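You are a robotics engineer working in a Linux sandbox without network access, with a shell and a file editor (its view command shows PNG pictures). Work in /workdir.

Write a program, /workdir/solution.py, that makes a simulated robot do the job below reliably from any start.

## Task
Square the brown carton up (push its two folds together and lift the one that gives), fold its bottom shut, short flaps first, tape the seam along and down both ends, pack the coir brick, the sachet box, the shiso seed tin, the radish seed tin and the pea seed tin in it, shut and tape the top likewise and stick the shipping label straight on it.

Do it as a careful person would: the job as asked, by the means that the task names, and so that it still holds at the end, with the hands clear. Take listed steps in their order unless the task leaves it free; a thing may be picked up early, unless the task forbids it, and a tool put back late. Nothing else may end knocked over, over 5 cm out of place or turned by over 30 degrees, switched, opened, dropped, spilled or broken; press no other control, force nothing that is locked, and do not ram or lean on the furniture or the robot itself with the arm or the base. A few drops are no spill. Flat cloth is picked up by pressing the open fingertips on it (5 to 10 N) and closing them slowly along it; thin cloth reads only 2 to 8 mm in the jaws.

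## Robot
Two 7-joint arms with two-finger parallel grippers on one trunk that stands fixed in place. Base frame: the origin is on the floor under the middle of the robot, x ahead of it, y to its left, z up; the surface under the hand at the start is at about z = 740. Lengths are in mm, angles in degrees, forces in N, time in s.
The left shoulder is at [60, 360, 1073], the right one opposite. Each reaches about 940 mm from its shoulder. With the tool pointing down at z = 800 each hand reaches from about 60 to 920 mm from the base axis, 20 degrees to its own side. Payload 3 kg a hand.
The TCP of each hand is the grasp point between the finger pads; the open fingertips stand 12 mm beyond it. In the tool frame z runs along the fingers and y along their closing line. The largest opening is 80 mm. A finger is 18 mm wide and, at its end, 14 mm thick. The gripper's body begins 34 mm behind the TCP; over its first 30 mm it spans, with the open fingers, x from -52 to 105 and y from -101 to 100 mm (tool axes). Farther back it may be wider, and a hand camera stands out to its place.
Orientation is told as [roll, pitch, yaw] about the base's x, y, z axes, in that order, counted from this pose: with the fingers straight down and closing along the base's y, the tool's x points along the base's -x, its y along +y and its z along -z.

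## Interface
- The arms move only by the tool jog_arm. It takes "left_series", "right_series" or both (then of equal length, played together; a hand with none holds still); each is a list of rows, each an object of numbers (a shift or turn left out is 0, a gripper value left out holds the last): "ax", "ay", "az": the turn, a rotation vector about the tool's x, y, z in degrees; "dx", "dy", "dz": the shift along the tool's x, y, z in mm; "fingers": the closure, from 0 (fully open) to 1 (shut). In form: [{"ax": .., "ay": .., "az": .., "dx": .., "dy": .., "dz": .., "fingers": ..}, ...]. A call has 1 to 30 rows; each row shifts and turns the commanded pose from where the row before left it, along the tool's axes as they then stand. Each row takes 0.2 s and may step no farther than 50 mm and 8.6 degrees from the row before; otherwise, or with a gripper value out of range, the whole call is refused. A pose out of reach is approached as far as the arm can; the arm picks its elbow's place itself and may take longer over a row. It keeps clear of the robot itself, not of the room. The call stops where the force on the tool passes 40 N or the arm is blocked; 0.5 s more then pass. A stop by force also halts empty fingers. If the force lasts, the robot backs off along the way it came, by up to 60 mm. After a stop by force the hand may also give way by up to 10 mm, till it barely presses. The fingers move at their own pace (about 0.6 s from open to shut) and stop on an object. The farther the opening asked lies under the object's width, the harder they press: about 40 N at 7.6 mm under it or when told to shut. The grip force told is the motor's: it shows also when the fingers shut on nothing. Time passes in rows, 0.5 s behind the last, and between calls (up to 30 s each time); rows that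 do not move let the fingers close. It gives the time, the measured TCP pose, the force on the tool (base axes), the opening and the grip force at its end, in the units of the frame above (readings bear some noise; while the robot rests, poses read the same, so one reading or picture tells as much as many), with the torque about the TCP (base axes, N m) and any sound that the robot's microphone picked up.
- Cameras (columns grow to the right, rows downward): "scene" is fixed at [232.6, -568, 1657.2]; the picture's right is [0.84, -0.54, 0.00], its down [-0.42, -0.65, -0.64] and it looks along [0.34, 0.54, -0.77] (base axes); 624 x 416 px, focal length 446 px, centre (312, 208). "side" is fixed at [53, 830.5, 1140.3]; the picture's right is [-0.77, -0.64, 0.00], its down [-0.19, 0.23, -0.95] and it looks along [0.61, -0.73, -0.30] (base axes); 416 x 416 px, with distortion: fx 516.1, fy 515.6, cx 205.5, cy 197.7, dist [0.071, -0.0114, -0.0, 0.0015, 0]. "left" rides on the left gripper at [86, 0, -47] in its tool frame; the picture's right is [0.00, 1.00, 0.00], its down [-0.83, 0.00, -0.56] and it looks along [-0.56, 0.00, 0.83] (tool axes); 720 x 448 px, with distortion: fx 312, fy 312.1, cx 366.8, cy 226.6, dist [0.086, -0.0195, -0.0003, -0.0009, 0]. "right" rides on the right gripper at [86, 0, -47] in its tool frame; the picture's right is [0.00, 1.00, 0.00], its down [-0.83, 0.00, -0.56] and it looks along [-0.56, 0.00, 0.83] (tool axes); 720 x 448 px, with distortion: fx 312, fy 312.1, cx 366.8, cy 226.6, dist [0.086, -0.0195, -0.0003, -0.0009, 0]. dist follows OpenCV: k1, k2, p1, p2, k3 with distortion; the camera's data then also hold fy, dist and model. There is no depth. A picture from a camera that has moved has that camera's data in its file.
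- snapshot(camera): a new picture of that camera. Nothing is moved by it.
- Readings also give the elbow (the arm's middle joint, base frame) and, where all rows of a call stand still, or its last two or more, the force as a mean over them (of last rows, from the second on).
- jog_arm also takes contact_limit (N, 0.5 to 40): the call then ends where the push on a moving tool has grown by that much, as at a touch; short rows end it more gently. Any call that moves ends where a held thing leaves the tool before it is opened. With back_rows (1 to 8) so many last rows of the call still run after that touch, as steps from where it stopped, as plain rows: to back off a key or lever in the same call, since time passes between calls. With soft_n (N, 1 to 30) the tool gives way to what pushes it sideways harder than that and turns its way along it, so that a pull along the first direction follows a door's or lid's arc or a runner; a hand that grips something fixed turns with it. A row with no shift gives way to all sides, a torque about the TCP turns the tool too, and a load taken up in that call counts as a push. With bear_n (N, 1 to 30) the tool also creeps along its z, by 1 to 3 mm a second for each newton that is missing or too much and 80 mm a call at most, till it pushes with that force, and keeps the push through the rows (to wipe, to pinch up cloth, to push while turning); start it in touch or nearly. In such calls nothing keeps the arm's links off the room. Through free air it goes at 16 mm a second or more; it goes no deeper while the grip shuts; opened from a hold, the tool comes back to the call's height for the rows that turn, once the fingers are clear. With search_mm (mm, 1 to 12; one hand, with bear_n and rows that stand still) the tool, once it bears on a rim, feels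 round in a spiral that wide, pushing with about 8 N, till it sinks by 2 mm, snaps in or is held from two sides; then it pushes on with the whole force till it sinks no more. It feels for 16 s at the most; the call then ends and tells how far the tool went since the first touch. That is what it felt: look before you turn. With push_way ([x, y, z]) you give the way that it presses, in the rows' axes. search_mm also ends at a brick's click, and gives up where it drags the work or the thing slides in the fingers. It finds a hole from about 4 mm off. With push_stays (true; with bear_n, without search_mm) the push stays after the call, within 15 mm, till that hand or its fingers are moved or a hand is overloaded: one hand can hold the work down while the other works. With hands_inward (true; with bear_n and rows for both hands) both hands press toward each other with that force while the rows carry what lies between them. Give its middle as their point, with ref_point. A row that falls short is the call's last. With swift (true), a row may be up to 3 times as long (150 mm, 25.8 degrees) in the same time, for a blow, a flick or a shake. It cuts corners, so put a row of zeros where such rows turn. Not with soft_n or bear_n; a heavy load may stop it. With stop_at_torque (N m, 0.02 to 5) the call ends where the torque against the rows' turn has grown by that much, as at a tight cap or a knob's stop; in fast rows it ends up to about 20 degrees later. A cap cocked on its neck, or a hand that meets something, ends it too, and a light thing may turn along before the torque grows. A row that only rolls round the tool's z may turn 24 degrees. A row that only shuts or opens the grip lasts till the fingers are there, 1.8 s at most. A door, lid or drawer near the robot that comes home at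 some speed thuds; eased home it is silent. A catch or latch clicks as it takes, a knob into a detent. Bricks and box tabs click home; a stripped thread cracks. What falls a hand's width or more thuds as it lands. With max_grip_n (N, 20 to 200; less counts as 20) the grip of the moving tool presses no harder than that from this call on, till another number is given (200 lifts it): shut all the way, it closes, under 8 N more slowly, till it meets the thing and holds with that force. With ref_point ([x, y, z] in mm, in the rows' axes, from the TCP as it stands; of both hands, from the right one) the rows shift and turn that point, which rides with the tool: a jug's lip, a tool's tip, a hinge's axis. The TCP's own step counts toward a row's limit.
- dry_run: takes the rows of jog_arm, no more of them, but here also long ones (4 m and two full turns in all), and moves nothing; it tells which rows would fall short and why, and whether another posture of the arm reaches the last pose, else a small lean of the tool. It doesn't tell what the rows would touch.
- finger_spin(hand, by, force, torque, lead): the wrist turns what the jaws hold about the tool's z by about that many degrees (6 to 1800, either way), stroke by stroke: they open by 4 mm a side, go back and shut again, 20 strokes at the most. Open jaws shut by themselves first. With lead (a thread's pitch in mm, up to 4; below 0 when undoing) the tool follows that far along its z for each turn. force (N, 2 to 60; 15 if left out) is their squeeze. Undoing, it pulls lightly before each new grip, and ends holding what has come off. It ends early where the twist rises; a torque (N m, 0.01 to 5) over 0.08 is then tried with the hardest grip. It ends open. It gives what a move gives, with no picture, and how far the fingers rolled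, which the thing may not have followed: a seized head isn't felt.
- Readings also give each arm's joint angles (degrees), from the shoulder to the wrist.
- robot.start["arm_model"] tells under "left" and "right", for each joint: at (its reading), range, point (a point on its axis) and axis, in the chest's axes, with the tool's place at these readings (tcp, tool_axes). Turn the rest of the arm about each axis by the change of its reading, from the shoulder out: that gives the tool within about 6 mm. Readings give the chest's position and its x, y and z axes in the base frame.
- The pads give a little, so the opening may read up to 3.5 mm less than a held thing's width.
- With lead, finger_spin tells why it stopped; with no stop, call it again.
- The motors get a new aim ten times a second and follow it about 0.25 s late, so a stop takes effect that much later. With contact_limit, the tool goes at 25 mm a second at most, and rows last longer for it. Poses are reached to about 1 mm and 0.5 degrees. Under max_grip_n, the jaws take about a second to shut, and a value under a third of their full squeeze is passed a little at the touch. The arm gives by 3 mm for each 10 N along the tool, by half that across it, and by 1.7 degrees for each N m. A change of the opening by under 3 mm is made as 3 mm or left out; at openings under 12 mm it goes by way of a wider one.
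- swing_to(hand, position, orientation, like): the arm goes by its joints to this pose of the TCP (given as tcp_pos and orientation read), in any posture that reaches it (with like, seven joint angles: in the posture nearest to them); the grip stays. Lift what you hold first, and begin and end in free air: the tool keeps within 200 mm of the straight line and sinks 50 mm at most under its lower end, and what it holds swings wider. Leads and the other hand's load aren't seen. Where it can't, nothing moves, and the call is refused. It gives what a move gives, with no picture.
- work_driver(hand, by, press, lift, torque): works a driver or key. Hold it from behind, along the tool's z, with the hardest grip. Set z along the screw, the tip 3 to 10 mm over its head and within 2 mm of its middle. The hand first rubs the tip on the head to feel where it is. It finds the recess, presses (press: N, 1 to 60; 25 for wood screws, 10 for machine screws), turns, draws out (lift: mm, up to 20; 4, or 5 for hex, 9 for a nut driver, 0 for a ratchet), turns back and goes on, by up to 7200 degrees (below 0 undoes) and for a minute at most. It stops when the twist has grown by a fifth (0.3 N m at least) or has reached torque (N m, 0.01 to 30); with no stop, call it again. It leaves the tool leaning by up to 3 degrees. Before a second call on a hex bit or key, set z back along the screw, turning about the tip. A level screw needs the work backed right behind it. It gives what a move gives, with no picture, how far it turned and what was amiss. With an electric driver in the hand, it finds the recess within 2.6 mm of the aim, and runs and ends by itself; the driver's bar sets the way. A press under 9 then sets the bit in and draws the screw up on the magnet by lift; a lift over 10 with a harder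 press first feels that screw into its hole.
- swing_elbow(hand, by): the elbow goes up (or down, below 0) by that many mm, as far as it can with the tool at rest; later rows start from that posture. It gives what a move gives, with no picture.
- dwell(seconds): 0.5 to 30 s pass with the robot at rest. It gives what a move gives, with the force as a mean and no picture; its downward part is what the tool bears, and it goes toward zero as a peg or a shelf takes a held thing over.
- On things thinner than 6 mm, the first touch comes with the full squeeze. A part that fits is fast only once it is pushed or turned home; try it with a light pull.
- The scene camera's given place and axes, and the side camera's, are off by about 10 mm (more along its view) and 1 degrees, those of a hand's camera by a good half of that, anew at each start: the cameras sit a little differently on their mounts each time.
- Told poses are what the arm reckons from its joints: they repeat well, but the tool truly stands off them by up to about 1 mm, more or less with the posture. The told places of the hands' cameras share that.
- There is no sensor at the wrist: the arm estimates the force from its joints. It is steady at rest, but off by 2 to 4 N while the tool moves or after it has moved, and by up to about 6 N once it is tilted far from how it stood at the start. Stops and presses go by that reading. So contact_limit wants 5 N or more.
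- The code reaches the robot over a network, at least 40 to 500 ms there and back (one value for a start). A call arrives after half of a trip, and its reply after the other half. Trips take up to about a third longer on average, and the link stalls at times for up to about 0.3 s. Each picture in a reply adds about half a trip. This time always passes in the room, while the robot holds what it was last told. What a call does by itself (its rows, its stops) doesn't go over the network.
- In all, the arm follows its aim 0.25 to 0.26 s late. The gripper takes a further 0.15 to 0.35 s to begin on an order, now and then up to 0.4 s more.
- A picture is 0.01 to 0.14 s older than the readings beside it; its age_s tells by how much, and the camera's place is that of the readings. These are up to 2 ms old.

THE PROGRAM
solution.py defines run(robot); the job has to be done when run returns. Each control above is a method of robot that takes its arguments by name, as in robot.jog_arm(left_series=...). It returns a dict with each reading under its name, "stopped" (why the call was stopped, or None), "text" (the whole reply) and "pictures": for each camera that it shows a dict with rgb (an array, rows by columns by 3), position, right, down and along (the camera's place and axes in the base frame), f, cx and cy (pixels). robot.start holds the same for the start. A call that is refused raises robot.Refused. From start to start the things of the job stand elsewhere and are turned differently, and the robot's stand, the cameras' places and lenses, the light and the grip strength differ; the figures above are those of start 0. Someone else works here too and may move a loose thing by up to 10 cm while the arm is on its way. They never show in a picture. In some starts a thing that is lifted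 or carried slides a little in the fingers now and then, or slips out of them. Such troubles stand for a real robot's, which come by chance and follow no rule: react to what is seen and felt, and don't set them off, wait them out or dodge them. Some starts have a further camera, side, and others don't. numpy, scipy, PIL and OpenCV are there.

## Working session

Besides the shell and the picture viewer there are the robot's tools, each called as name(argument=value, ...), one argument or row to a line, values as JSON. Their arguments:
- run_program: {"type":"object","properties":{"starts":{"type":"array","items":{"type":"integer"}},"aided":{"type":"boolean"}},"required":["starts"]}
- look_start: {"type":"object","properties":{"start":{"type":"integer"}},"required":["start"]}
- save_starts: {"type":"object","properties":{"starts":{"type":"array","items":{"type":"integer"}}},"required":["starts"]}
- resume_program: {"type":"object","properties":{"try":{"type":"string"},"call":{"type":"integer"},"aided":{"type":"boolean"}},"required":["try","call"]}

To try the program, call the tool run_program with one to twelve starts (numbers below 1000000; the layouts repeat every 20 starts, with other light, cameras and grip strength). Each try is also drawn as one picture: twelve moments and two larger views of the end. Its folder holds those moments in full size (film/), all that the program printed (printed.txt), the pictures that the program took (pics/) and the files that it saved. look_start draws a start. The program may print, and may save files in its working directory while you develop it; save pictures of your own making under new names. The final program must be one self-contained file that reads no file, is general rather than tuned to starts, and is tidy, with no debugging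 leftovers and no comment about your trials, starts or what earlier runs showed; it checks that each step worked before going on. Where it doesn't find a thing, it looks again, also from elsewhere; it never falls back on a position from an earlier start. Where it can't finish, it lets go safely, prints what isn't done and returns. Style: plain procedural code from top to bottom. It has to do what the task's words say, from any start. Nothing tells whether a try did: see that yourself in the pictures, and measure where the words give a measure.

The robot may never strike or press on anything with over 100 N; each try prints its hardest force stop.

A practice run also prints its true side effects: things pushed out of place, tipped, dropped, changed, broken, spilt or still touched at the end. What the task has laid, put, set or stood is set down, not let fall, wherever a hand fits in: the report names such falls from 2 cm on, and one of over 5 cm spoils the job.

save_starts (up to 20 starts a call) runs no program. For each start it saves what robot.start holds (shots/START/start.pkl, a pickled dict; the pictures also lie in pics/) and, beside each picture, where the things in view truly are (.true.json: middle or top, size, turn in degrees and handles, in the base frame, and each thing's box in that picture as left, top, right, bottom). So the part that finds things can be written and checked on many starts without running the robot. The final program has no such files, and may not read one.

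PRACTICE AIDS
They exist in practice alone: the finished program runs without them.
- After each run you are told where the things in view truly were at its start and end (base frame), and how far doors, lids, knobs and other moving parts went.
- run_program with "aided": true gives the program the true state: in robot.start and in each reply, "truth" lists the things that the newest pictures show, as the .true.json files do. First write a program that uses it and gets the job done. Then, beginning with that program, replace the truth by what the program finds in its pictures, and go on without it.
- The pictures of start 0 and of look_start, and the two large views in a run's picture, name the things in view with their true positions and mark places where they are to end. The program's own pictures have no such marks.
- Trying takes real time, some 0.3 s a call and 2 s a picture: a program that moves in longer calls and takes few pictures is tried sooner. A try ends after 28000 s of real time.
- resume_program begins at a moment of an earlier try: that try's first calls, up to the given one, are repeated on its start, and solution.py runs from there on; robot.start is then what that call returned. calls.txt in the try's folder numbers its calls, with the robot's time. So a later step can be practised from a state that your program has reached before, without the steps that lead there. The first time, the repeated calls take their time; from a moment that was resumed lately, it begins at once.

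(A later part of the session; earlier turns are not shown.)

```bash
cd /workdir/dev; cat src/see.py src/fit.py src/shapes.py src/find.py
```

```text
# ---------------------------------------------------------------- pictures

def develop(hand, picture):
    """A hand camera's picture, freed of distortion, with the camera as told and a mask of what the fingers leave in view."""
    K = np.array([[picture['f'], 0, picture['cx']], [0, picture.get('fy', picture['f']), picture['cy']], [0, 0, 1]], float)
    size = picture['rgb'].shape[1::-1]
    maps = cv2.initUndistortRectifyMap(K, V(*picture.get('dist', [0] * 5)), None, K, size, cv2.CV_32FC1)
    axes = Rot.from_matrix(np.column_stack([picture['right'], picture['down'], picture['along']])).as_matrix()
    view = dict(hand=hand, K=K, camera=(V(*picture['position']), axes), likeness={})
    view['rgb'] = cv2.remap(picture['rgb'].astype(np.float32), *maps, cv2.INTER_CUBIC)
    view['seen'] = cv2.remap(np.ones(size[::-1], np.float32), *maps, cv2.INTER_NEAREST)
    (at, R), half = pose_of(hand), width(hand) / 2
    for side in (1, -1):
        finger = [at + R @ V(x, side * (half + y), z) for x in (-13, 13) for y, z in ((-4, 16), (22, 16), (-4, -34), (44, -34))]
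        cv2.fillConvexPoly(view['seen'], cv2.convexHull(project(view, finger).astype(np.int32)), 0)
    view['seen'] = cv2.erode(view['seen'], np.ones((7, 7)), borderValue=0)
    return view


def snap(hand):
    return corrected(develop(hand, S['robot'].snapshot(camera=hand)['pictures'][hand]), S['camera error'].get(hand, np.zeros(6)))


def corrected(view, error):
    """The same picture, with its camera shifted and turned by six figures."""
    return dict(view, camera=within(view['camera'], (error[:3], Rot.from_rotvec(np.radians(error[3:])).as_matrix())))


def project(view, points):
    at, axes = view['camera']
    ray = (np.asarray(points) - at) @ axes @ view['K'].T
    return ray[..., :2] / np.maximum(ray[..., 2:], 10)


def sample(image, pixels):
    """The image's values at a two-dimensional array of pixel places, and 0 outside it."""
    return cv2.remap(image, pixels.astype(np.float32), None, cv2.INTER_LINEAR)


def plan_grid(centre, reach, step):
    """A level grid of points round a place, laid out as seen from above."""
    offsets = np.arange(-reach, reach + step / 2, step)
    x, y = np.meshgrid(offsets, offsets, indexing='ij')
    return centre + np.dstack([x, y, 0 * x])


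# ---------------------------------------------------------------- finding shapes in pictures

CAMERA_SPREAD = V(5, 5, 8, 0.6, 0.6, 0.6)  # how far a hand's camera may sit off its told place and axes

# Ranges of hue (degrees), saturation and brightness, with the table's grey taken as neutral and 1.
COLOURS = {
    'card': ((17, 46), (0.22, 2), (0.1, 9)),
    'coir': ((12, 28), (0.45, 2), (0.1, 1.25)),
    'yellow': ((40, 64), (0.27, 2), (0.7, 9)),
    'purple': ((-68, -20), (0.13, 2), (0.2, 9)),
    'red': ((-15, 11), (0.18, 2), (0.3, 9)),
    'red to orange': ((-15, 40), (0.4, 2), (0.1, 9)),
    'green': ((78, 140), (0.14, 2), (0.2, 9)),
    'white': ((-999, 999), (-1, 0.24), (1.28, 9)),
    'pale': ((-999, 999), (-1, 0.14), (1.25, 9)),
}


def likeness(view, colour):
    """How well each pixel matches a colour, from 0 to 1."""
    if colour not in view['likeness']:
        balanced = np.maximum(cv2.GaussianBlur(view['rgb'], (0, 0), 0.8), 1) / S['grey'][view['hand']]
        hue, saturation, brightness = cv2.split(cv2.cvtColor(balanced.astype(np.float32), cv2.COLOR_RGB2HSV))
        ranges = zip(((hue + 100) % 360 - 100, saturation, brightness), COLOURS[colour], (6, 0.1, 0.3))
        view['likeness'][colour] = np.prod([np.clip(np.minimum(value - low, high - value) / blur + 0.5, 0, 1) for value, (low, high), blur in ranges], 0)
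    return view['likeness'][colour]


def outline(parts, view):
    """Points along the visible outline of some convex parts, each as a blend of their corners, and the outward direction at each."""
    corners = project(view, np.concatenate(parts)).clip(-2000, 2000)
    solid, unity = np.zeros_like(view['seen']), np.eye(len(corners))
    blends, normals, first = [], [], 0
    for part in parts:
        hull = first + cv2.convexHull(corners[first:first + len(part)].astype(np.float32), returnPoints=False)[:, 0]
        cv2.fillConvexPoly(solid, np.int32(corners[hull] * 16), 1, shift=4)
        first += len(part)
        for a, b in zip(hull, np.roll(hull, -1)):
            (dx, dy), length = corners[b] - corners[a], np.linalg.norm(corners[b] - corners[a])
            count = int(length / 4 + 0.6)
            blends += [unity[a] + (unity[b] - unity[a]) * (k + 0.5) / count for k in range(count)]
            normals += [(dy / length, -dx / length)] * count if count else []
    blends, normals = np.reshape(blends, (-1, len(corners))), np.reshape(normals, (-1, 2))
    pixels = project(view, blends @ np.concatenate(parts))
    outer = sample(solid, (pixels + 3 * normals)[None])[0] < 0.1
    visible = outer & (sample(view['seen'], pixels[None])[0] > 0.9)
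    return blends[visible], normals[visible], pixels[visible], outer.sum()


def edges(parts, view, colour, reach):
    """Where the thing's colour ends near each point of its outline, and how clear an edge that is."""
    blends, normals, pixels, whole = outline(parts, view)
    steps = np.arange(-reach - 3, reach + 3.1, 0.5)
    lines = np.vstack([pixels[:, None] + normals[:, None] * steps[:, None], np.zeros((1, len(steps), 2))])
    alike, rgb = sample(likeness(view, colour), lines)[:-1], sample(view['rgb'], lines)[:-1]
    drop = np.maximum(alike[:, :-12] + alike[:, 1:-11] - alike[:, 11:-1] - alike[:, 12:], 0) / 2
    contrast = np.linalg.norm(rgb[:, 4:-8] - rgb[:, 8:-4], axis=2) * (sample(view['seen'], lines)[:-1, 6:-6] > 0.9)
    strength = contrast * (drop > 0.3)
    best = np.argmax(np.sqrt(strength) * drop / (1 + (steps[6:-6] / reach) ** 2), 1)
    near = (abs(np.arange(strength.shape[1]) - best[:, None]) <= 3) * strength ** 3 + 1e-9
    offset = near @ steps[6:-6] / near.sum(1)
    rows = np.arange(len(best))
    return blends, normals, pixels + normals * offset[:, None], drop[rows, best] * (strength[rows, best] > 4), whole


def fit_all(things, guesses, views):
    """Fits the outlines of things to the pictures, and with them the error of any camera that is not yet calibrated.

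    Gives the things' figures, each camera's error and the share of outline that lies on edges."""
    loose = {view['hand'] for view in views} - set(S['camera error'])
    guesses = [*guesses, np.zeros(6), np.zeros(6)]
    spread = np.concatenate([thing['spread'] for thing in things] + [CAMERA_SPREAD * (hand in loose) for hand in HANDS])
    guess, change = np.concatenate(guesses), np.zeros(len(spread))

    def unpack(change):
        *figures, left, right = np.split(guess + change * spread, np.cumsum([len(part) for part in guesses[:-1]]))
        return figures, {'left': left, 'right': right}

    def scene(change):
        figures, errors = unpack(change)
        cameras = [corrected(view, errors[view['hand']]) for view in views]
        return [(parts, view, colour) for parts, colour in [(t['shape'](*f), t['colour']) for t, f in zip(things, figures)] for view in cameras]

    def misses(change):
        return np.concatenate([((project(view, blends @ np.concatenate(parts)) - pixels) * normals).sum(1)
                               for (parts, view, _), (blends, normals, pixels, *_) in zip(scene(change), found)])

    for reach in (16, 12, 8, 5, 3, 2):
        found = [edges(*sight, reach) for sight in scene(change)]
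        clear, miss = np.concatenate([edge[3] for edge in found]), misses(change)
        slopes = np.column_stack([misses(change + 0.01 * step) - miss if step @ spread else 0 * miss for step in np.eye(len(guess))]) / 0.01
        step = np.zeros(len(guess))
        for scale in np.geomspace(reach, 0.2 * reach + 0.3, 6):
            weighted = slopes.T * clear / (1 + ((miss + slopes @ step) / scale) ** 2) ** 2
            step = -np.linalg.solve(weighted @ slopes + 4 * np.eye(len(guess)), weighted @ miss + 4 * change)
        change += step
    on_edges = ((abs(miss + slopes @ step) < 1.3) & (clear > 0)).sum()
    return *unpack(change), on_edges / max(len(miss), 0.6 * sum(edge[4] for edge in found), 1)


def fit(thing, guess, views):
    figures, _, share = fit_all([thing], [guess], views)
    return share / thing['clear'], figures[0]


def best_few(places, scores):
    """The six places that score best, none of them near another."""
    best = []
    for _ in range(6):
        best.append(places[np.argmax(scores)])
        scores = np.where(np.linalg.norm(places - best[-1], axis=1) < 27, -1, scores)
    return best


def likely_places(thing, guess, views, reach, turn):
    """The few places and headings within reach at which a thing falls on its colour and its surroundings do not."""
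    offsets = plan_grid(V(0, 0, 0), reach, max(reach / 30, 4)).reshape(-1, 3)
    rng, scores, moves = np.random.default_rng(0), [], []

    def share(points):
        pixels = [project(view, points + offsets[:, None]) for view in views]
        seen = sum(sample(view['seen'], px).mean(1) for view, px in zip(views, pixels))
        return sum(sample(likeness(view, thing['colour']) * view['seen'], px).mean(1) for view, px in zip(views, pixels)) / (seen + 0.3)

    for by in np.linspace(-turn, turn, 2 * int(np.ceil(turn / 12)) + 1):
        parts = thing['shape'](*guess[:2], guess[2] + by, *guess[3:])
        inside = np.concatenate([rng.dirichlet(np.full(len(part), 1.5 / len(part)), 120 // len(parts)) @ part for part in parts])
        rim = np.concatenate([(part + np.roll(part, k, 0)) / 2 for part in parts for k in (0, 2)])
        scores.append(share(inside) - 0.8 * share(rim + 0.5 * (rim - rim.mean(0))))
        moves.append(offsets + V(0, 0, by))
    return [guess + np.pad(by, (0, len(guess) - 3)) for by in best_few(np.concatenate(moves), np.concatenate(scores))]


def locate(thing, guess, views, reach=130):
    """Finds a thing near where it is guessed to be. Gives how well it fits, near 1 if well, and its figures: x, y, heading and any more."""
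    fits = [fit(thing, guess, views)]
    if fits[0][0] < 0.8:
        fits += [fit(thing, start, views) for start in likely_places(thing, guess, views, reach, thing['turn'])]
    return fit(thing, max(fits, key=lambda result: result[0])[1], views)


# ---------------------------------------------------------------- the shapes of things, as lists of convex parts

HALF_LENGTH, HALF_WIDTH = 113.75, 78.5  # of the carton, outside
TOPS = {'bottom up': 918.75, 'upright': 845.5}  # the height of the carton's face that is on top
BOARD_TOP, GUN_MIDDLE, FEEDER_TOP = 746.0, 769.0, 815.0


def block(xs, ys, zs):
    return np.array([(x, y, z) for x in xs for y in ys for z in zs], float)


def disc(x, y, z, radius):
    return np.array([(x + radius * cosd(a), y + radius * sind(a), z) for a in range(0, 360, 15)])


def drum(x, y, zs, radius):
    return np.vstack([disc(x, y, z, radius) for z in zs])


def laid(parts, x, y, heading, z=0):
    turn = Rz(heading).T
    return [part @ turn + V(x, y, z) for part in parts]


def outside(points, pose, *halves):
    """How far points lie outside a rectangle or a box round a pose."""
    return (abs((points - pose[0]) @ pose[1])[..., :len(halves)] - halves).max(-1)


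def off_board(points):
    return outside(points, lying_at(S['at']['picking board']), 95, 140)


def ground(x, y):
    """The height of what a good stands on there."""
    return TABLE if 'picking board' in S['at'] and off_board(V(x, y, 0)) > 0 else BOARD_TOP


def rigid(colour, clear, turn, *parts, height=lambda x, y: 0):
    """A thing of one colour that lies level; clear is the share of its outline that stands out, turn how far it may be turned."""
    def shape(x, y, heading):
        return laid(parts, x, y, heading, height(x, y))
    return dict(shape=shape, parts=parts, colour=colour, clear=clear, turn=turn, spread=V(20, 20, 10))


def tube_shape(x, y, heading, lean):
    """The opened carton, lying on an end wall with its long walls leaning. x and y are those of its middle at height 900."""
    parts = [block((-50.5, 50.5), (-78.5, 78.5), (0, 226)), block((-126.5, 126.5), (-78.5, 78.5), (4, 222)), block((-123, 123), (-73, 73), (0, 226))]
    slant = np.array([(1, 0, 0), (0, 1, 0), (0, sind(lean), cosd(lean))])
    return laid([part @ slant + V(0, (TABLE - 900) * slant[2, 1] / slant[2, 2], TABLE) for part in parts], x, y, heading)


def standing(top):
    """The standing carton, its end walls skewed by shear, with the angles of the two long flaps and the two short ones on top."""
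    def shape(x, y, heading, shear, *flaps):
        parts = [block((-112, 112), (-78, 78), (TABLE - 0.5, top))]
        for angle, turn, (hinge, drop, half) in zip(flaps, (90, -90, 180, 0), [(77, 1.75, 107.5)] * 2 + [(112, 5.75, 72)] * 2):
            parts.append((block((-1.75, 1.75), (-half, half), (0, 75)) @ Ry(-angle).T + V(hinge, 0, top - drop)) @ Rz(turn).T)
        return laid([part + np.outer(part[:, 1], V(sind(shear), 0, 0)) for part in parts], x, y, heading)
    return dict(shape=shape, colour='card', clear=0.9, turn=36, spread=V(20, 20, 10, 3, 15, 15, 15, 15))


LABEL = block((-50.3, 50.3), (-38.3, 38.3), (0,))
COIR_END = np.vstack([block((-25.7, 25.7), (24, 49.7), (33,)), block((-25.7, 25.7), (49.7,), (0.5,))])  # what shows beside the paper band
TIN_BAND = drum(0, 0, (-12.3, 12.3), 26.7)  # the coloured part of a tin's side
LOOKS = {
    'flat': rigid('card', 0.85, 36, block((-50.5, 50.5), (-182, 184), (741, 747)), block((-126.5, 126.5), (-179, 35), (744, 752)),
                  block((-123.5, 123.5), (35, 181), (744, 749))),
    'tube': dict(shape=tube_shape, colour='card', clear=0.8, turn=36, spread=V(20, 20, 10, 10)),
    'bottom up': standing(TOPS['bottom up']),
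    'on end': rigid('card', 0.85, 36, block((-89.5, 89.5), (-78, 78), (TABLE, 966))),
    'upright': standing(TOPS['upright']),
    'picking board': rigid('pale', 0.75, 90, block((-95, 95), (-140, 140), (744, BOARD_TOP))),
    'coir brick': rigid('coir', 0.8, 90, COIR_END, COIR_END * V(1, -1, 1), height=ground),
    'sachet box': rigid('yellow', 0.95, 90, block((-23.8, 23.8), (-42.3, 42.3), (0, 29.5)), height=ground),
    'shiso seed tin': rigid('purple', 0.9, 0, disc(0, 0, 40, 24.2), height=ground),
    'radish seed tin': rigid('red', 0.9, 0, disc(0, 0, 40, 24.2), height=ground),
    'pea seed tin': rigid('green', 0.9, 0, disc(0, 0, 40, 24.2), height=ground),
    'tape gun': rigid('red', 0.95, 72, block((-152.5, -22.5), (-28, -7), (754.5, 783)), disc(36.4, 9.6, 794, 38)),
    'label': rigid('white', 0.95, 36, LABEL + V(0, 0, FEEDER_TOP)),
}


# ---------------------------------------------------------------- looking for things

FITS = 0.6  # a thing counts as found where it fits better than this
VIEWPOINTS = [(V(-120, 0, 290), 0), (V(-10, 110, 270), -70), (V(-190, 40, 240), -15), (V(-10, -110, 270), 70), (V(30, 0, 290), 0)]
LOW_VIEWPOINTS = [(V(-154, 184, 220), -50), (V(0, 240, 220), -90), (V(184, 154, 220), -125)]


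def looking_at(hand, target, viewpoint, farthest=580):
    """The pose in which a hand's camera looks at a place from a viewpoint: an offset from it, and a heading."""
    offset, heading = viewpoint[0] * V(1, SIDE[hand], 1), viewpoint[1] * SIDE[hand]
    target = np.clip(V(*target[:2], 770), V(460, -480, 0), V(farthest, 450, 999))
    return place(frame(-offset, Rz(heading) @ V(-1, 0, 0)) @ Ry(34.2), V(86, 0, -47), target + offset)


def look_round(targets, viewpoints, farthest=580):
    """Takes pictures from these viewpoints round each hand's target."""
    ways = {hand: [looking_at(hand, target, viewpoint, farthest) for viewpoint in viewpoints] for hand, target in targets.items()}
    get_ready(ways)
    views = {hand: [] for hand in ways}
    for k in range(len(viewpoints)):
        with suppress(FellShort):
            move({hand: [way[k]] for hand, way in ways.items()})
        for hand in ways:
            views[hand].append(snap(hand))
    return views


def look_of(name):
    return S['upturned'].get(name, LOOKS[name])


def find(hand, name, guess, views, reach=130):
    """Finds a thing in these pictures or else in new ones from elsewhere, and notes where it is."""
    look = look_of(name)
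    quality, figures = locate(look, guess, views, reach)
    for viewpoint in VIEWPOINTS:
        if quality < FITS:
            ready(hand, [looking_at(hand, guess, viewpoint)])
            quality, figures = locate(look, guess, [snap(hand)], 250)
    if quality < FITS:
        raise Trouble('the %s is not to be seen' % name)
    S['at'][name] = figures


def approach(hand, name, opening, way_for):
    """Brings a hand through the first two poses of a way that depends on where a thing is, till it is seen to stay there. Gives the way."""
    stays = False
    for _ in range(5):
        was = S['at'][name]
        ready(hand, way_for(was))
        go(hand, way_for(was)[1], opening=opening)
        if stays:
            return way_for(was)
        settle()
        there = S['reply']
        find(hand, name, was, [snap(hand)])
        stays = (abs(S['at'][name] - was) < 8).all()
        if stays and S['reply'] is there:
            return way_for(S['at'][name])
    raise Trouble('the %s does not stay in its place' % name)


def table_grey(views, middle):
    grid = plan_grid(V(*middle[:2], TABLE), 220, 10)
    return np.median(np.concatenate([sample(view['rgb'], project(view, grid))[sample(view['seen'], project(view, grid)) > 0.9] for view in views]), 0)


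def calibrate(hand, names, guess, views):
    """Learns how a hand's camera is off, from the things that show clearly in its views. Gives the views corrected."""
    S['grey'][hand] = table_grey(views, guess)
    found = [(LOOKS[name], *locate(LOOKS[name], S['at'].get(name, guess), views[:1], 160)) for name in names]
    things, guesses = zip((LOOKS['flat'], carton_guess('flat')), *[(thing, figures) for thing, quality, figures in found if quality > FITS])
    _, errors, share = fit_all(things, guesses, views)
    if share < 0.3 or len(things) < 2:
        raise Trouble('the views of the %s camera do not agree' % hand)
    S['camera error'][hand] = errors[hand]
    return [corrected(view, errors[hand]) for view in views]


def survey():
    """Looks at both sides of the table from all round, calibrates the hands' cameras and finds the things."""
    middles = {hand: V(540, 370 * SIDE[hand], 0) for hand in HANDS}
    S['at'], S['camera error'] = {}, {}
    ready_both([[looking_at(hand, middles[hand], (V(-150, 0, 310), 0)) for hand in HANDS]])
    set_opening(HANDS, 80)
    first = {hand: [snap(hand)] for hand in HANDS}
    S['grey'] = {hand: table_grey(first[hand], middles[hand]) for hand in HANDS}
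    middles['left'] = np.median([locate(LOOKS[name], middles['left'], first['left'], 250)[1] for name in GOODS], 0) * V(1, 1, 0)
    find('right', 'tape gun', middles['right'], first['right'], 250)
    find('right', 'label', S['at']['tape gun'] * V(1, 1, 0) + V(25, -175, 0), first['right'], 75)
    middles['right'], S['shelf'] = (S['at']['tape gun'] + S['at']['label']) / 2, S['at']['label'][0] + 45
    views = look_round(middles, VIEWPOINTS)
    find_carton()
    for hand, names in ('left', list(GOODS)), ('right', ['tape gun', 'label']):
        views[hand] = calibrate(hand, names, middles[hand], views[hand])
        for name in names:
            find(hand, name, S['at'].get(name, middles[hand]), views[hand], 160)
    find('left', 'picking board', np.mean([S['at'][name] for name in GOODS], 0) * V(1, 1, 0) + V(0, 0, S['at']['sachet box'][2]), views['left'], 60)
    x, gun = S['at']['label'][0], clear_of_feeder(S['at']['tape gun'], 3)
    S['spot'], S['gun home'], S['seen at'] = V(np.clip(550, x - 100, x + 15), gun[1] + 272, 0), S['at']['tape gun'].copy(), None


def carton_guess(form):
    return V(*S['centre'][:2], S['heading'], S['skew'], *S['flaps'])[:len(LOOKS[form]['spread'])]


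def silhouette(parts, view):
    solid = np.zeros_like(view['seen'])
    for part in parts:
        cv2.fillConvexPoly(solid, cv2.convexHull(np.int32(project(view, part).clip(-2000, 2000) * 16)), 1, shift=4)
    return solid


def past(parts, view):
    """The same picture, with what these parts cover masked out."""
    return dict(view, seen=view['seen'] * (1 - silhouette(parts, view)))


def carton_top():
    body, *top_flaps = LOOKS[S['form']]['shape'](*carton_guess(S['form']))
    return [body[1::2], *top_flaps]


def coverage(parts, views, colour):
    """The pixels of a colour that the parts cover, less those of other colours."""
    return sum(np.vdot(silhouette(parts, view) * view['seen'], likeness(view, colour) - 0.5) for view in views)


def locate_carton(form, views, reach, turn):
    """Finds the carton in one of its forms, and tries every angle for each flap on its top."""
    _, figures = locate(dict(LOOKS[form], turn=turn), carton_guess(form), views, reach)
    for k in range(4, len(figures)):
        trials = [np.where(np.arange(8) == k, angle, figures) for angle in [figures[k], *range(-90, 91, 6)]]
        scores = [coverage(LOOKS[form]['shape'](*trial), views, 'card') for trial in trials]
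        if max(scores) > scores[0] + 150:
            figures = trials[np.argmax(scores)]
    return *fit(LOOKS[form], figures, views), form


def find_carton(*new_forms):
    """Gives the carton's pose. If a hand has moved since it was last seen, looks for it with both, in its last form or a new one."""
    for shift, *scope in ((-20, 130, 36), (-80, 250, 90), (30, 250, 90)):
        if S['seen at'] is not S['reply']:
            ready_both([[(S['centre'] + V(shift, 230 * SIDE[hand], 1075), Rx(-20 * SIDE[hand]) @ Rz(-90 * SIDE[hand]) @ DOWN) for hand in HANDS]])
            set_opening(['left'] if S['pinching'] else HANDS, 80)
            S['views'] = [snap(hand) for hand in HANDS]
            quality, figures, form = max((locate_carton(form, S['views'], *scope) for form in {S['form'], *new_forms}), key=lambda found: found[0])
            if quality > FITS:
                x, y, heading, skew, *flaps = np.pad(figures, (0, 8 - len(figures)))
                S.update(centre=V(x, y, 0), heading=nearest(heading, -5, 180), skew=skew, flaps=np.minimum(flaps, 90), form=form, top=TOPS.get(form))
                S['seen at'] = S['reply']
    if S['seen at'] is not S['reply']:
        raise Trouble('the carton is not to be seen')
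    return flat(S['centre'], S['heading'])


def has_form(form):
    find_carton(form)
    return S['form'] == form


def make_sure_of_carton():
    """Looks from where the hands are whether someone has moved the carton."""
    guess = carton_guess(S['form'])
    quality, figures = locate(LOOKS[S['form']], guess, [snap(hand) for hand in HANDS])
    if quality > 0.5 and np.linalg.norm(figures[:2] - guess[:2]) > 12:
        raise Trouble('the carton has been moved')
```

```bash
cd /workdir/dev; cat src/square.py src/carry.py src/flaps.py src/label.py
```

```text
# ---------------------------------------------------------------- squaring the carton

def on_folds(sheet, long_slope, short_slope, crease_y, crease_z, squeeze):
    """Both hands' poses with a finger's side on each fold, the two lower walls sloping up from the crease between them."""
    angle = long_slope + short_slope
    gap = 3 * sind(angle / 2) - 1 - squeeze
    overlap = np.interp(angle, [45, 90], [7, 16])
    left = V(0, crease_y + 220 * cosd(long_slope) + gap, crease_z + 220 * sind(long_slope))
    right = V(0, crease_y - 150 * cosd(short_slope) - gap, crease_z + 150 * sind(short_slope))
    leans = min(np.interp(angle, [20, 70], [0, 12]), 41 - short_slope), max(-3, long_slope - 41)
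    return [within(sheet, place(Rx(lean) @ Rz(-90 * side) @ DOWN, V(-9, 0, 12 - overlap), fold))
            for lean, side, fold in zip(leans, (1, -1), (left, right))]


def opened_by(sheet, angle):
    long_slope = np.interp(angle, [2, 12, 25, 45, 135], [2, 11, 20, 30, 85])
    return on_folds(sheet, long_slope, angle - long_slope, np.interp(angle, [20, 60], [-35, 90]), np.interp(angle, [12, 25], [9, 16]),
                    np.interp(angle, [6, 12, 20, 30, 45], [8, 6, 4, 3, 2]))


def on_sheet(sheet, up):
    return [within(sheet, place(Rx(5 * side) @ Rz(-90 * side) @ DOWN, V(0, 0, 12), V(0, 105 * side, up))) for side in (1, -1)]


def gap_to_board(at):
    """The mm that the flat carton's left fold, and the fingers beside it, keep from the picking board."""
    return off_board(at + np.vstack([block((-38, -31, -24, 24, 31, 38), (210,), (0,)), block(range(-125, 126, 5), (185,), (0,))])).min()


def squaring_place():
    """The place for the flat carton that leaves room for a hand beside the gun, and the most for one beside the board."""
    y, feeder = within(lying_at(S['at']['tape gun']), flat(ROLL, 0))[0][1] + 272, S['at']['label'][0]
    places = [V(x, y, TABLE) for x in np.clip(np.arange(feeder - 110, feeder + 16, 3), 425, 620)]
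    return max(places, key=lambda at: min(gap_to_board(at), 12) - 0.02 * abs(at[0] - S['spot'][0]))


def lies_straight():
    sheet, goal = find_carton(), squaring_place()
    return abs(sheet[0][1] - goal[1]) < 5 and abs(sheet[0][0] - goal[0]) < np.clip(gap_to_board(goal), 6, 25) and abs(S['heading']) < 3


def lay_sheet_straight():
    """Slides the flat carton to the squaring place under the fingertips of both hands. Its fold eases the board out of the way."""
    sheet, goal = raised(find_carton(), TABLE), flat(squaring_place(), 0)
    beyond = shifted(goal, V(0, 30 * (gap_to_board(goal[0]) < -2), 0))
    way = [on_sheet(between(sheet, beyond, t), 7.5) for t in fractions(sheet, beyond, 15, 3)] + [on_sheet(goal, 7.5)]
    ready_both([on_sheet(sheet, 200), on_sheet(sheet, 7)] + way[::3])
    make_sure_of_carton()
    both([on_sheet(sheet, 22)], opening=48)
    both([on_sheet(sheet, 7.5)], mm=2)
    both(way, mm=8)
    both([on_sheet(goal, 30), on_sheet(goal, 200)], mm=25)
    S.update(centre=goal[0] * V(1, 1, 0), heading=0)


def square_up():
    """Pushes the two folds together, lifts the one that gives and opens the carton past square, so that it stays a tube."""
    achieve(lies_straight, lay_sheet_straight)
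    sheet = raised(find_carton(), TABLE)
    beside = [on_folds(sheet, 0.5, 0.5, -35, up, -7) for up in (200, 60, 22, 8.5)]
    opening = [opened_by(sheet, angle) for angle in [3, 4.5, 6, 8, 10, 12, 14.5, 17, 20, 23, 26, *range(30, 131, 5)]]
    easing = [on_folds(sheet, 82, 48 - 26 * t, 90, 16 - 4 * t, 2) for t in np.linspace(0, 1, 7)[1:]]
    ready_both(beside[::3] + opening[::5] + easing[1::2])
    make_sure_of_carton()
    both(beside[1:3], opening=48)
    both(beside[3:], mm=2.5)
    both([on_folds(sheet, 0.5, 0.5, -35, 8.5, 8)], mm=3)
    both(opening, mm=8)
    act('dwell', seconds=3)
    both(easing, mm=8)
    left = sheet[1] @ V(0, 1, 0)
    both([(S['left'], shifted(S['right'], -25 * left))], mm=2)
    both([(shifted(S['left'], 55 * left), S['right'])], mm=5)
    both([(shifted(S['left'], 60 * left + V(0, 0, 60)), shifted(S['right'], -100 * left + V(0, 0, 230)))])
    S.update(centre=S['centre'] + 45 * left, skew=15)


# ---------------------------------------------------------------- moving the carton between both hands

WORKING, LABELLING = -50, 30  # the carton's headings while it is folded, packed and taped, and while it is labelled


def clamp(centre, heading, roll, gap, tilt):
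    """Both hands' poses with their fingertips gap mm off the carton's long walls, round a place. At roll 0 the cameras are underneath."""
    pair = []
    for side in (1, -1):
        R = Rz(heading) @ Ry(roll) @ frame(V(0, -side * cosd(tilt), -sind(tilt)), V(0, 0, -1))
        pair.append(place(R, V(0, 0, 12), centre + Rz(heading) @ V(0, side * (HALF_WIDTH + gap + 9 * abs(sind(tilt))), 0)))
    return pair


def clamp_way(stations, tilt):
    """Clamp poses in short steps through a list of (centre, heading, roll, gap)."""
    way = []
    for a, b in zip(stations, stations[1:]):
        count = int(max(np.linalg.norm(b[0] - a[0]) / 20, abs(b[1] - a[1]) / 5, abs(b[2] - a[2]) / 5, abs(b[3] - a[3]) / 3, 1))
        way += [clamp(*(u + (v - u) * (k + 1) / count for u, v in zip(a, b)), tilt) for k in range(count)]
    return way


def clear_of(station, up, by, tilt):
    centre, heading, roll, gap = station
    return clamp(centre + V(0, 0, up), heading, roll, gap + by, tilt)


def carry(stations, tilt=0, slack=0):
    """Takes the carton between the fingertips of both hands and carries it through a list of (grip centre, heading, roll).

    The hands are slack mm farther apart at the first station."""
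    stations = [(*station, -2.5 + slack * (k == 0)) for k, station in enumerate(stations)]
    first, last, way = stations[0], stations[-1], clamp_way(stations, tilt)
    before = [clear_of(first, 120, 90, tilt), clear_of(first, 0, 40, tilt), clear_of(first, 0, 0, tilt)]
    after = [clear_of(last, 0, 12, tilt), clear_of(last, 70, 40, tilt), clear_of(last, 1000 - last[0][2], 90, tilt)]
    ready_both(before + way[::3] + after)
    make_sure_of_carton()
    both(before[1:2], opening=64)
    both(before[2:], mm=4)
    settle()
    S['carrying'] = True
    both(way[:-1], mm=20, deg=5)
    both(way[-1:], mm=3)
    S['carrying'] = False
    both(after[:1], mm=5)
    both(after[1:])


def stand_bottom_up():
    """Straightens the tube, whose bottom faces the robot, and tips it on to its top flaps at the work spot."""
    tube, heading, slope = find_carton(), S['heading'], np.tan(np.radians(S['skew']))
    leaning, straight = (within(tube, flat(V(0, y, 900), 0))[0] for y in (0, -160 * slope))
    end = S['spot'] + V(46.5, 0, 0)
    carry([(leaning, heading, 90), (straight, heading, 90), (straight + V(0, 0, 60), heading, 90), (end + V(-15, 0, 955), 0, 135),
           (end + V(0, 0, 900), 0, 180), (end + V(0, 0, 875), 0, 180), (end + V(0, 0, 865), 0, 180)], slack=39 * abs(slope) + 2)
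    S.update(centre=S['spot'], heading=0, skew=0)


def stand_on_end():
    """Tips the carton from its top flaps on to an end wall."""
    set_carton(0)
    grip, heading, spot = within(find_carton(), flat(V(-46, 0, 892), 0))[0], S['heading'], S['spot']
    carry([(grip, heading, 0), (grip + V(0, 0, 70), heading, 10), (spot + V(-15, 10, 980), 0, 45), (spot + V(10, 20, 945), 0, 80),
           (spot + V(15, 20, 912), 0, 90), (spot + V(15, 20, 900), 0, 90)])
    S.update(centre=spot + V(-40, 20, 0), heading=0)


def stand_upright():
    """Tips the carton from its end wall on to its taped bottom."""
    grip, heading, spot = within(find_carton(), flat(V(-8, 0, 900), 0))[0], S['heading'], S['spot']
    carry([(grip, heading, 90), (grip + V(6, 0, 35), heading, 100), (spot + V(0, 10, 935), 0, 135), (spot + V(35, 0, 880), 0, 165),
           (spot + V(46, 0, 850), 0, 176), (spot + V(46, 0, 837), 0, 180), (spot + V(46, 0, 825), 0, 180)], tilt=-12)
    S.update(centre=spot, heading=0)


def swivel(heading, ends=0):
    """Slides the carton to the work spot and turns it to a heading, between the sides of both hands' fingers.

    They guide its long walls, or its ends if the hands are turned on it by 90 degrees either way; squeezed, it would creep out."""
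    find_carton()
    stiff = S['form'] == 'upright' or S['flaps'][SHORT].min() > 55
    gap = (HALF_LENGTH - HALF_WIDTH) * bool(ends) + 1.5 * stiff
    tilt, depth = (55, 14) if S['flaps'][LONG].min() < 20 else (78, 28)
    height = V(0, 0, S['top'] - depth)
    first, last = (S['centre'] + height, S['heading'] + ends, 0, gap), (S['spot'] + height, heading + ends, 0, gap)
    way = clamp_way([first, last], tilt)
    before = [clear_of(first, 110, 42, tilt - 8), clear_of(first, 0, 19, tilt), clear_of(first, 0, 0, tilt)]
    after = [clear_of(last, 0, 19, tilt), clear_of(last, 110, 42, tilt - 8)]
    ready_both(before + way[::3] + after)
    make_sure_of_carton()
    both(before[1:2], opening=56 if ends else 80, mm=20)
    both(before[2:], mm=4)
    both(way, mm=15, deg=5)
    both(after[:1], mm=5)
    both(after[1:])
    S.update(centre=S['spot'], heading=nearest(heading, -5, 180))


def errors(heading):
    """How far the carton is from the work spot, lengthwise and crosswise, and from a heading."""
    find_carton()
    return abs(Rz(-S['heading']) @ (S['centre'] - S['spot']) + V(0, 0, S['heading'] - heading))


def set_carton(heading):
    """Brings the carton to the work spot and a heading. Fingers slip along its walls, so it is pushed lengthwise by its ends."""
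    tolerance = V(14, 14, 4) if heading == WORKING else V(40, 30, 4)

    def shift():
        lengthwise, _, turn = errors(WORKING)
        if lengthwise < tolerance[0]:
            swivel(heading)
        else:
            swivel(WORKING, ends=90 * (turn < 15))

    achieve(lambda: (errors(heading) < tolerance).all(), shift)


def turn_carton_round():
    """Turns the shut carton end for end."""
    achieve(lambda: errors(WORKING + 90)[2] < 10, lambda: swivel(WORKING + 90))
    swivel(WORKING + 180, ends=-90)


# ---------------------------------------------------------------- flaps

LONG, SHORT = slice(0, 2), slice(2, 4)  # a flap's angle is 0 where it stands straight up and 90 where it is shut


def flaps(pair):
    find_carton()
    return S['flaps'][pair]


def on_flaps(pair, angle, reach, lean, face=1, off=(0, 0)):
    """Both hands' poses with a fingertip on each flap of a pair, reach mm from its hinge, or off that outward and upward.

    The fingers are on the flaps' outer faces, or with face -1 on their inner ones. The hands lean and their cameras face outward."""
    poses, up = [], V(0, 0, 1)
    for side in (1, -1):
        out = side * (V(-1, 0, 0) if pair is SHORT else V(0, 1, 0))
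        hinge = (112 * out + (S['top'] - 5.75) * up if pair is SHORT else 77 * out + (S['top'] - 1.75) * up) + off[0] * out + off[1] * up
        R = frame(-out * sind(lean) - up * cosd(lean), out)
        along, normal = up * cosd(angle) - out * sind(angle), face * (out * cosd(angle) + up * sind(angle))
        if face == 1 and angle < -lean:
            pose = place(R, V(-10.75, 0, reach - 63), hinge + 75 * along)
        else:
            pose = place(R, V(0, 0, 12), hinge + reach * along + (1.75 + 9 * abs(R[:, 0] @ normal)) * normal)
        poses.append(within(flat(S['centre'], S['heading']), pose))
    return poses


def work_flaps(before, stroke, after):
    ready_both(before + stroke[::3] + after)
    make_sure_of_carton()
    both(before[1:], opening=0, mm=15)
    both(stroke, mm=8)
    act('dwell', seconds=3)
    both(after, mm=15)


def splay_flaps(pair, to):
    """Bends two flaps outward from inside. They spring back by two fifths of the way."""
    work_flaps([on_flaps(pair, 0, reach, 12, -1, (-8, 0)) for reach in (105, 60)],
               [on_flaps(pair, angle, 60, np.interp(angle, [-40, 0], [0, 12]), -1) for angle in np.arange(0, to - 1, -7.5)],
               [on_flaps(pair, to * share, 60, 0, -1) for share in (0.85, 0.7, 0.5)] + [on_flaps(pair, -60, 60, 0, -1, (10, 80))])
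    S['flaps'][pair] = 0.56 * to


def raise_flaps(pair, to):
    """Bends two splayed flaps up and inward."""
    start, lean = min(flaps(pair).min() - 2, -30), 30 * (pair is LONG)
    stroke = [on_flaps(pair, angle, np.interp(angle, [-75, -30, 30, 90], [50, 60, 60, 42]), np.interp(angle, [-50, 60], [0, lean]))
              for angle in np.arange(to, start, -7.5)[::-1]]
    work_flaps([on_flaps(pair, start, 50, 0, 1, off) for off in ((20, 70), (14, 0))], stroke,
               [on_flaps(pair, to * share, 55, lean * 5 / 6) for share in (0.75, 0.4)] + [on_flaps(pair, to * 0.3, 60, lean * 2 / 3, 1, (25, 90))])
    S['flaps'][pair] = 0.65 * to - 17


def fold_short_flaps():
    """Folds the short flaps far into the carton, so that they spring back no farther than level."""
    start = min(flaps(SHORT).min(), 0)
    stroke = [on_flaps(SHORT, angle, np.interp(angle, [30, 90, 150], [60, 44, 35]), 14) for angle in np.arange(155, start - 1, -7.75)[::-1]]
    work_flaps([on_flaps(SHORT, start, 60, 14, 1, off) for off in ((12, 50), (12, 0))], stroke,
               stroke[-2:-12:-3] + [on_flaps(SHORT, 70, 50, 14, 1, (10, 90))])
    S['flaps'][SHORT] = 88


def fold_shut():
    """Folds the short flaps in, then the long ones over them."""
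    achieve(lambda: flaps(SHORT).min() > 55, fold_short_flaps)
    achieve(lambda: flaps(LONG).min() > 28, lambda: raise_flaps(LONG, 90 if S['form'] == 'bottom up' else 95))


def fold_bottom():
    set_carton(WORKING)
    achieve(lambda: flaps(LONG).max() < -35, lambda: splay_flaps(LONG, -90))
    fold_shut()


def open_top():
    set_carton(WORKING)
    achieve(lambda: flaps(LONG).max() < -55, lambda: splay_flaps(LONG, -120))
    achieve(lambda: flaps(SHORT).max() < -58, lambda: splay_flaps(SHORT, -127.5))


def fold_top():
    achieve(lambda: flaps(SHORT).min() > -30, lambda: raise_flaps(SHORT, 8))
    fold_shut()


# ---------------------------------------------------------------- labelling

def pinch(label, along, up, back=0, slide=(0, 0, 0)):
    """The right hand's pose with its fingertips over and under a label's near end, which slopes up toward the hand.

    slide tells how the label has slid and turned in the fingers."""
    turn = Rz(-slide[2])
    hand = place(turn @ Rz(35) @ frame(V(1, 0, 0), V(0, 1, 0)), V(0, 0, 12 + back), V(41, 0, 0) - turn @ V(41 + slide[0], slide[1], 0))
    return within(label, within((V(along, 0, up), Ry(45)), hand))


def dab(label, along, across, up, lean=0):
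    """The left hand's pose with its fingertips over a place on the label, leaning away from the right hand."""
    R = Rz(35) @ frame(V(-sind(lean), 0, -cosd(lean)), V(1, 0, 0))
    return within(label, place(R, V(0, 0, 12), V(along, across, up + 9 * sind(lean))))


def peel_label():
    """Lifts the label's free end with one finger, pinches it and peels it off the feeder."""
    def way_for(figures):
        label = lying_at(figures, FEEDER_TOP)
        way = [pinch(label, *at) for at in ((-31, 150, 40), (-31, 120, 40), (-31, -1, 40), (-31, -1), (-29, 22), (-29, 70), (-29, 150))]
        return way + [shifted(way[-1], V(0, 400, 0))]

    withdraw(*HANDS)
    way = approach('right', 'label', None, way_for)
    go('right', way[2], opening=34)
    go('right', way[3], mm=8)
    go('right', way[4], mm=3)
    set_opening(['right'], 0)
    S['pinching'] = True
    settle()
    go('right', way[5], mm=5)
    go('right', way[6])


def slide_of_label(patch, along, up):
    """Sees with the left hand's camera how the label, pinched over this place, lies in the right hand."""
    at, axes = within(patch, flat(V(along, 0, up), 0))
    held = dict(LOOKS['label'], spread=V(8, 8, 10, 4), shape=lambda x, y, heading, slope: [laid([LABEL], 41 + x, y, heading)[0] @ (axes @ Ry(slope)).T + at])
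    for pose in (dab(patch, 95, 0, 150, 20), dab(patch, 130, 30, 170, 30)):
        ready('left', [pose, dab(patch, 34, 0, 0, 20)])
        settle()
        quality, figures = locate(held, V(0, 0, 0, 53), [snap('left')], 20)
        if quality > 0.5:
            return figures[:3]
    S['pinching'] = False
    raise Trouble('the label is not in the fingers')


def lay_label(patch):
    """Lays the label on the carton, pins it there with the left hand and draws the right hand's fingers off it."""
    arc = [(50 - 85 * cosd(slope), 85 * sind(slope)) for slope in (53, 46, 39, 32, 28)]
    first = pinch(patch, *arc[0])
    ready('right', [raised(first, 90)] + [pinch(patch, *at) for at in arc] + [pinch(patch, *arc[-1], 40)])
    go('right', raised(first, 30), mm=20)
    slide = slide_of_label(patch, arc[0][0], arc[0][1] + 30)
    go('right', raised(pinch(patch, *arc[0], 0, slide), 10), mm=10, deg=4)
    go('right', *[pinch(patch, *at, 0, slide) for at in arc], mm=3)
    go('left', dab(patch, 80, 0, 110, 20), dab(patch, 40, 0, 25, 20), opening=0, mm=20)
    go('left', dab(patch, 36, 0, -3, 20), mm=3)
    set_opening(['right'], 14)
    S['pinching'] = False
    go('right', pinch(patch, *arc[-1], 40, slide), mm=3)
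    go('right', raised(S['right'], 100))
    withdraw('right')
    go('left', dab(patch, 36, 0, 15, 20), mm=8)


def label_patch():
    return within(find_carton(), flat(V(0, -34, S['top'] - 0.5), 0))


def stick_label():
    """Takes the label to the carton and dabs it down all over with the left hand's fingertips."""
    set_carton(LABELLING)
    patch = label_patch()
    if not S['pinching']:
        peel_label()
    lay_label(patch)
    for along in (36, 12, -12, -36):
        for across in (0, -24, 24):
            go('left', dab(patch, along, across, 6), mm=15)
            go('left', *[dab(patch, along, across, -2.5)] * 2, mm=2.2)
            go('left', dab(patch, along, across, 8), mm=8)
    go('left', dab(patch, 0, 0, 120))


def is_labelled():
    patch = label_patch()
    quality, figures = locate(rigid('white', 0.95, 24, LABEL + V(0, 0, S['top'])), V(*patch[0][:2], S['heading']), S['views'], 40)
    return quality > FITS and abs(figures[2] - S['heading']) < 5
```

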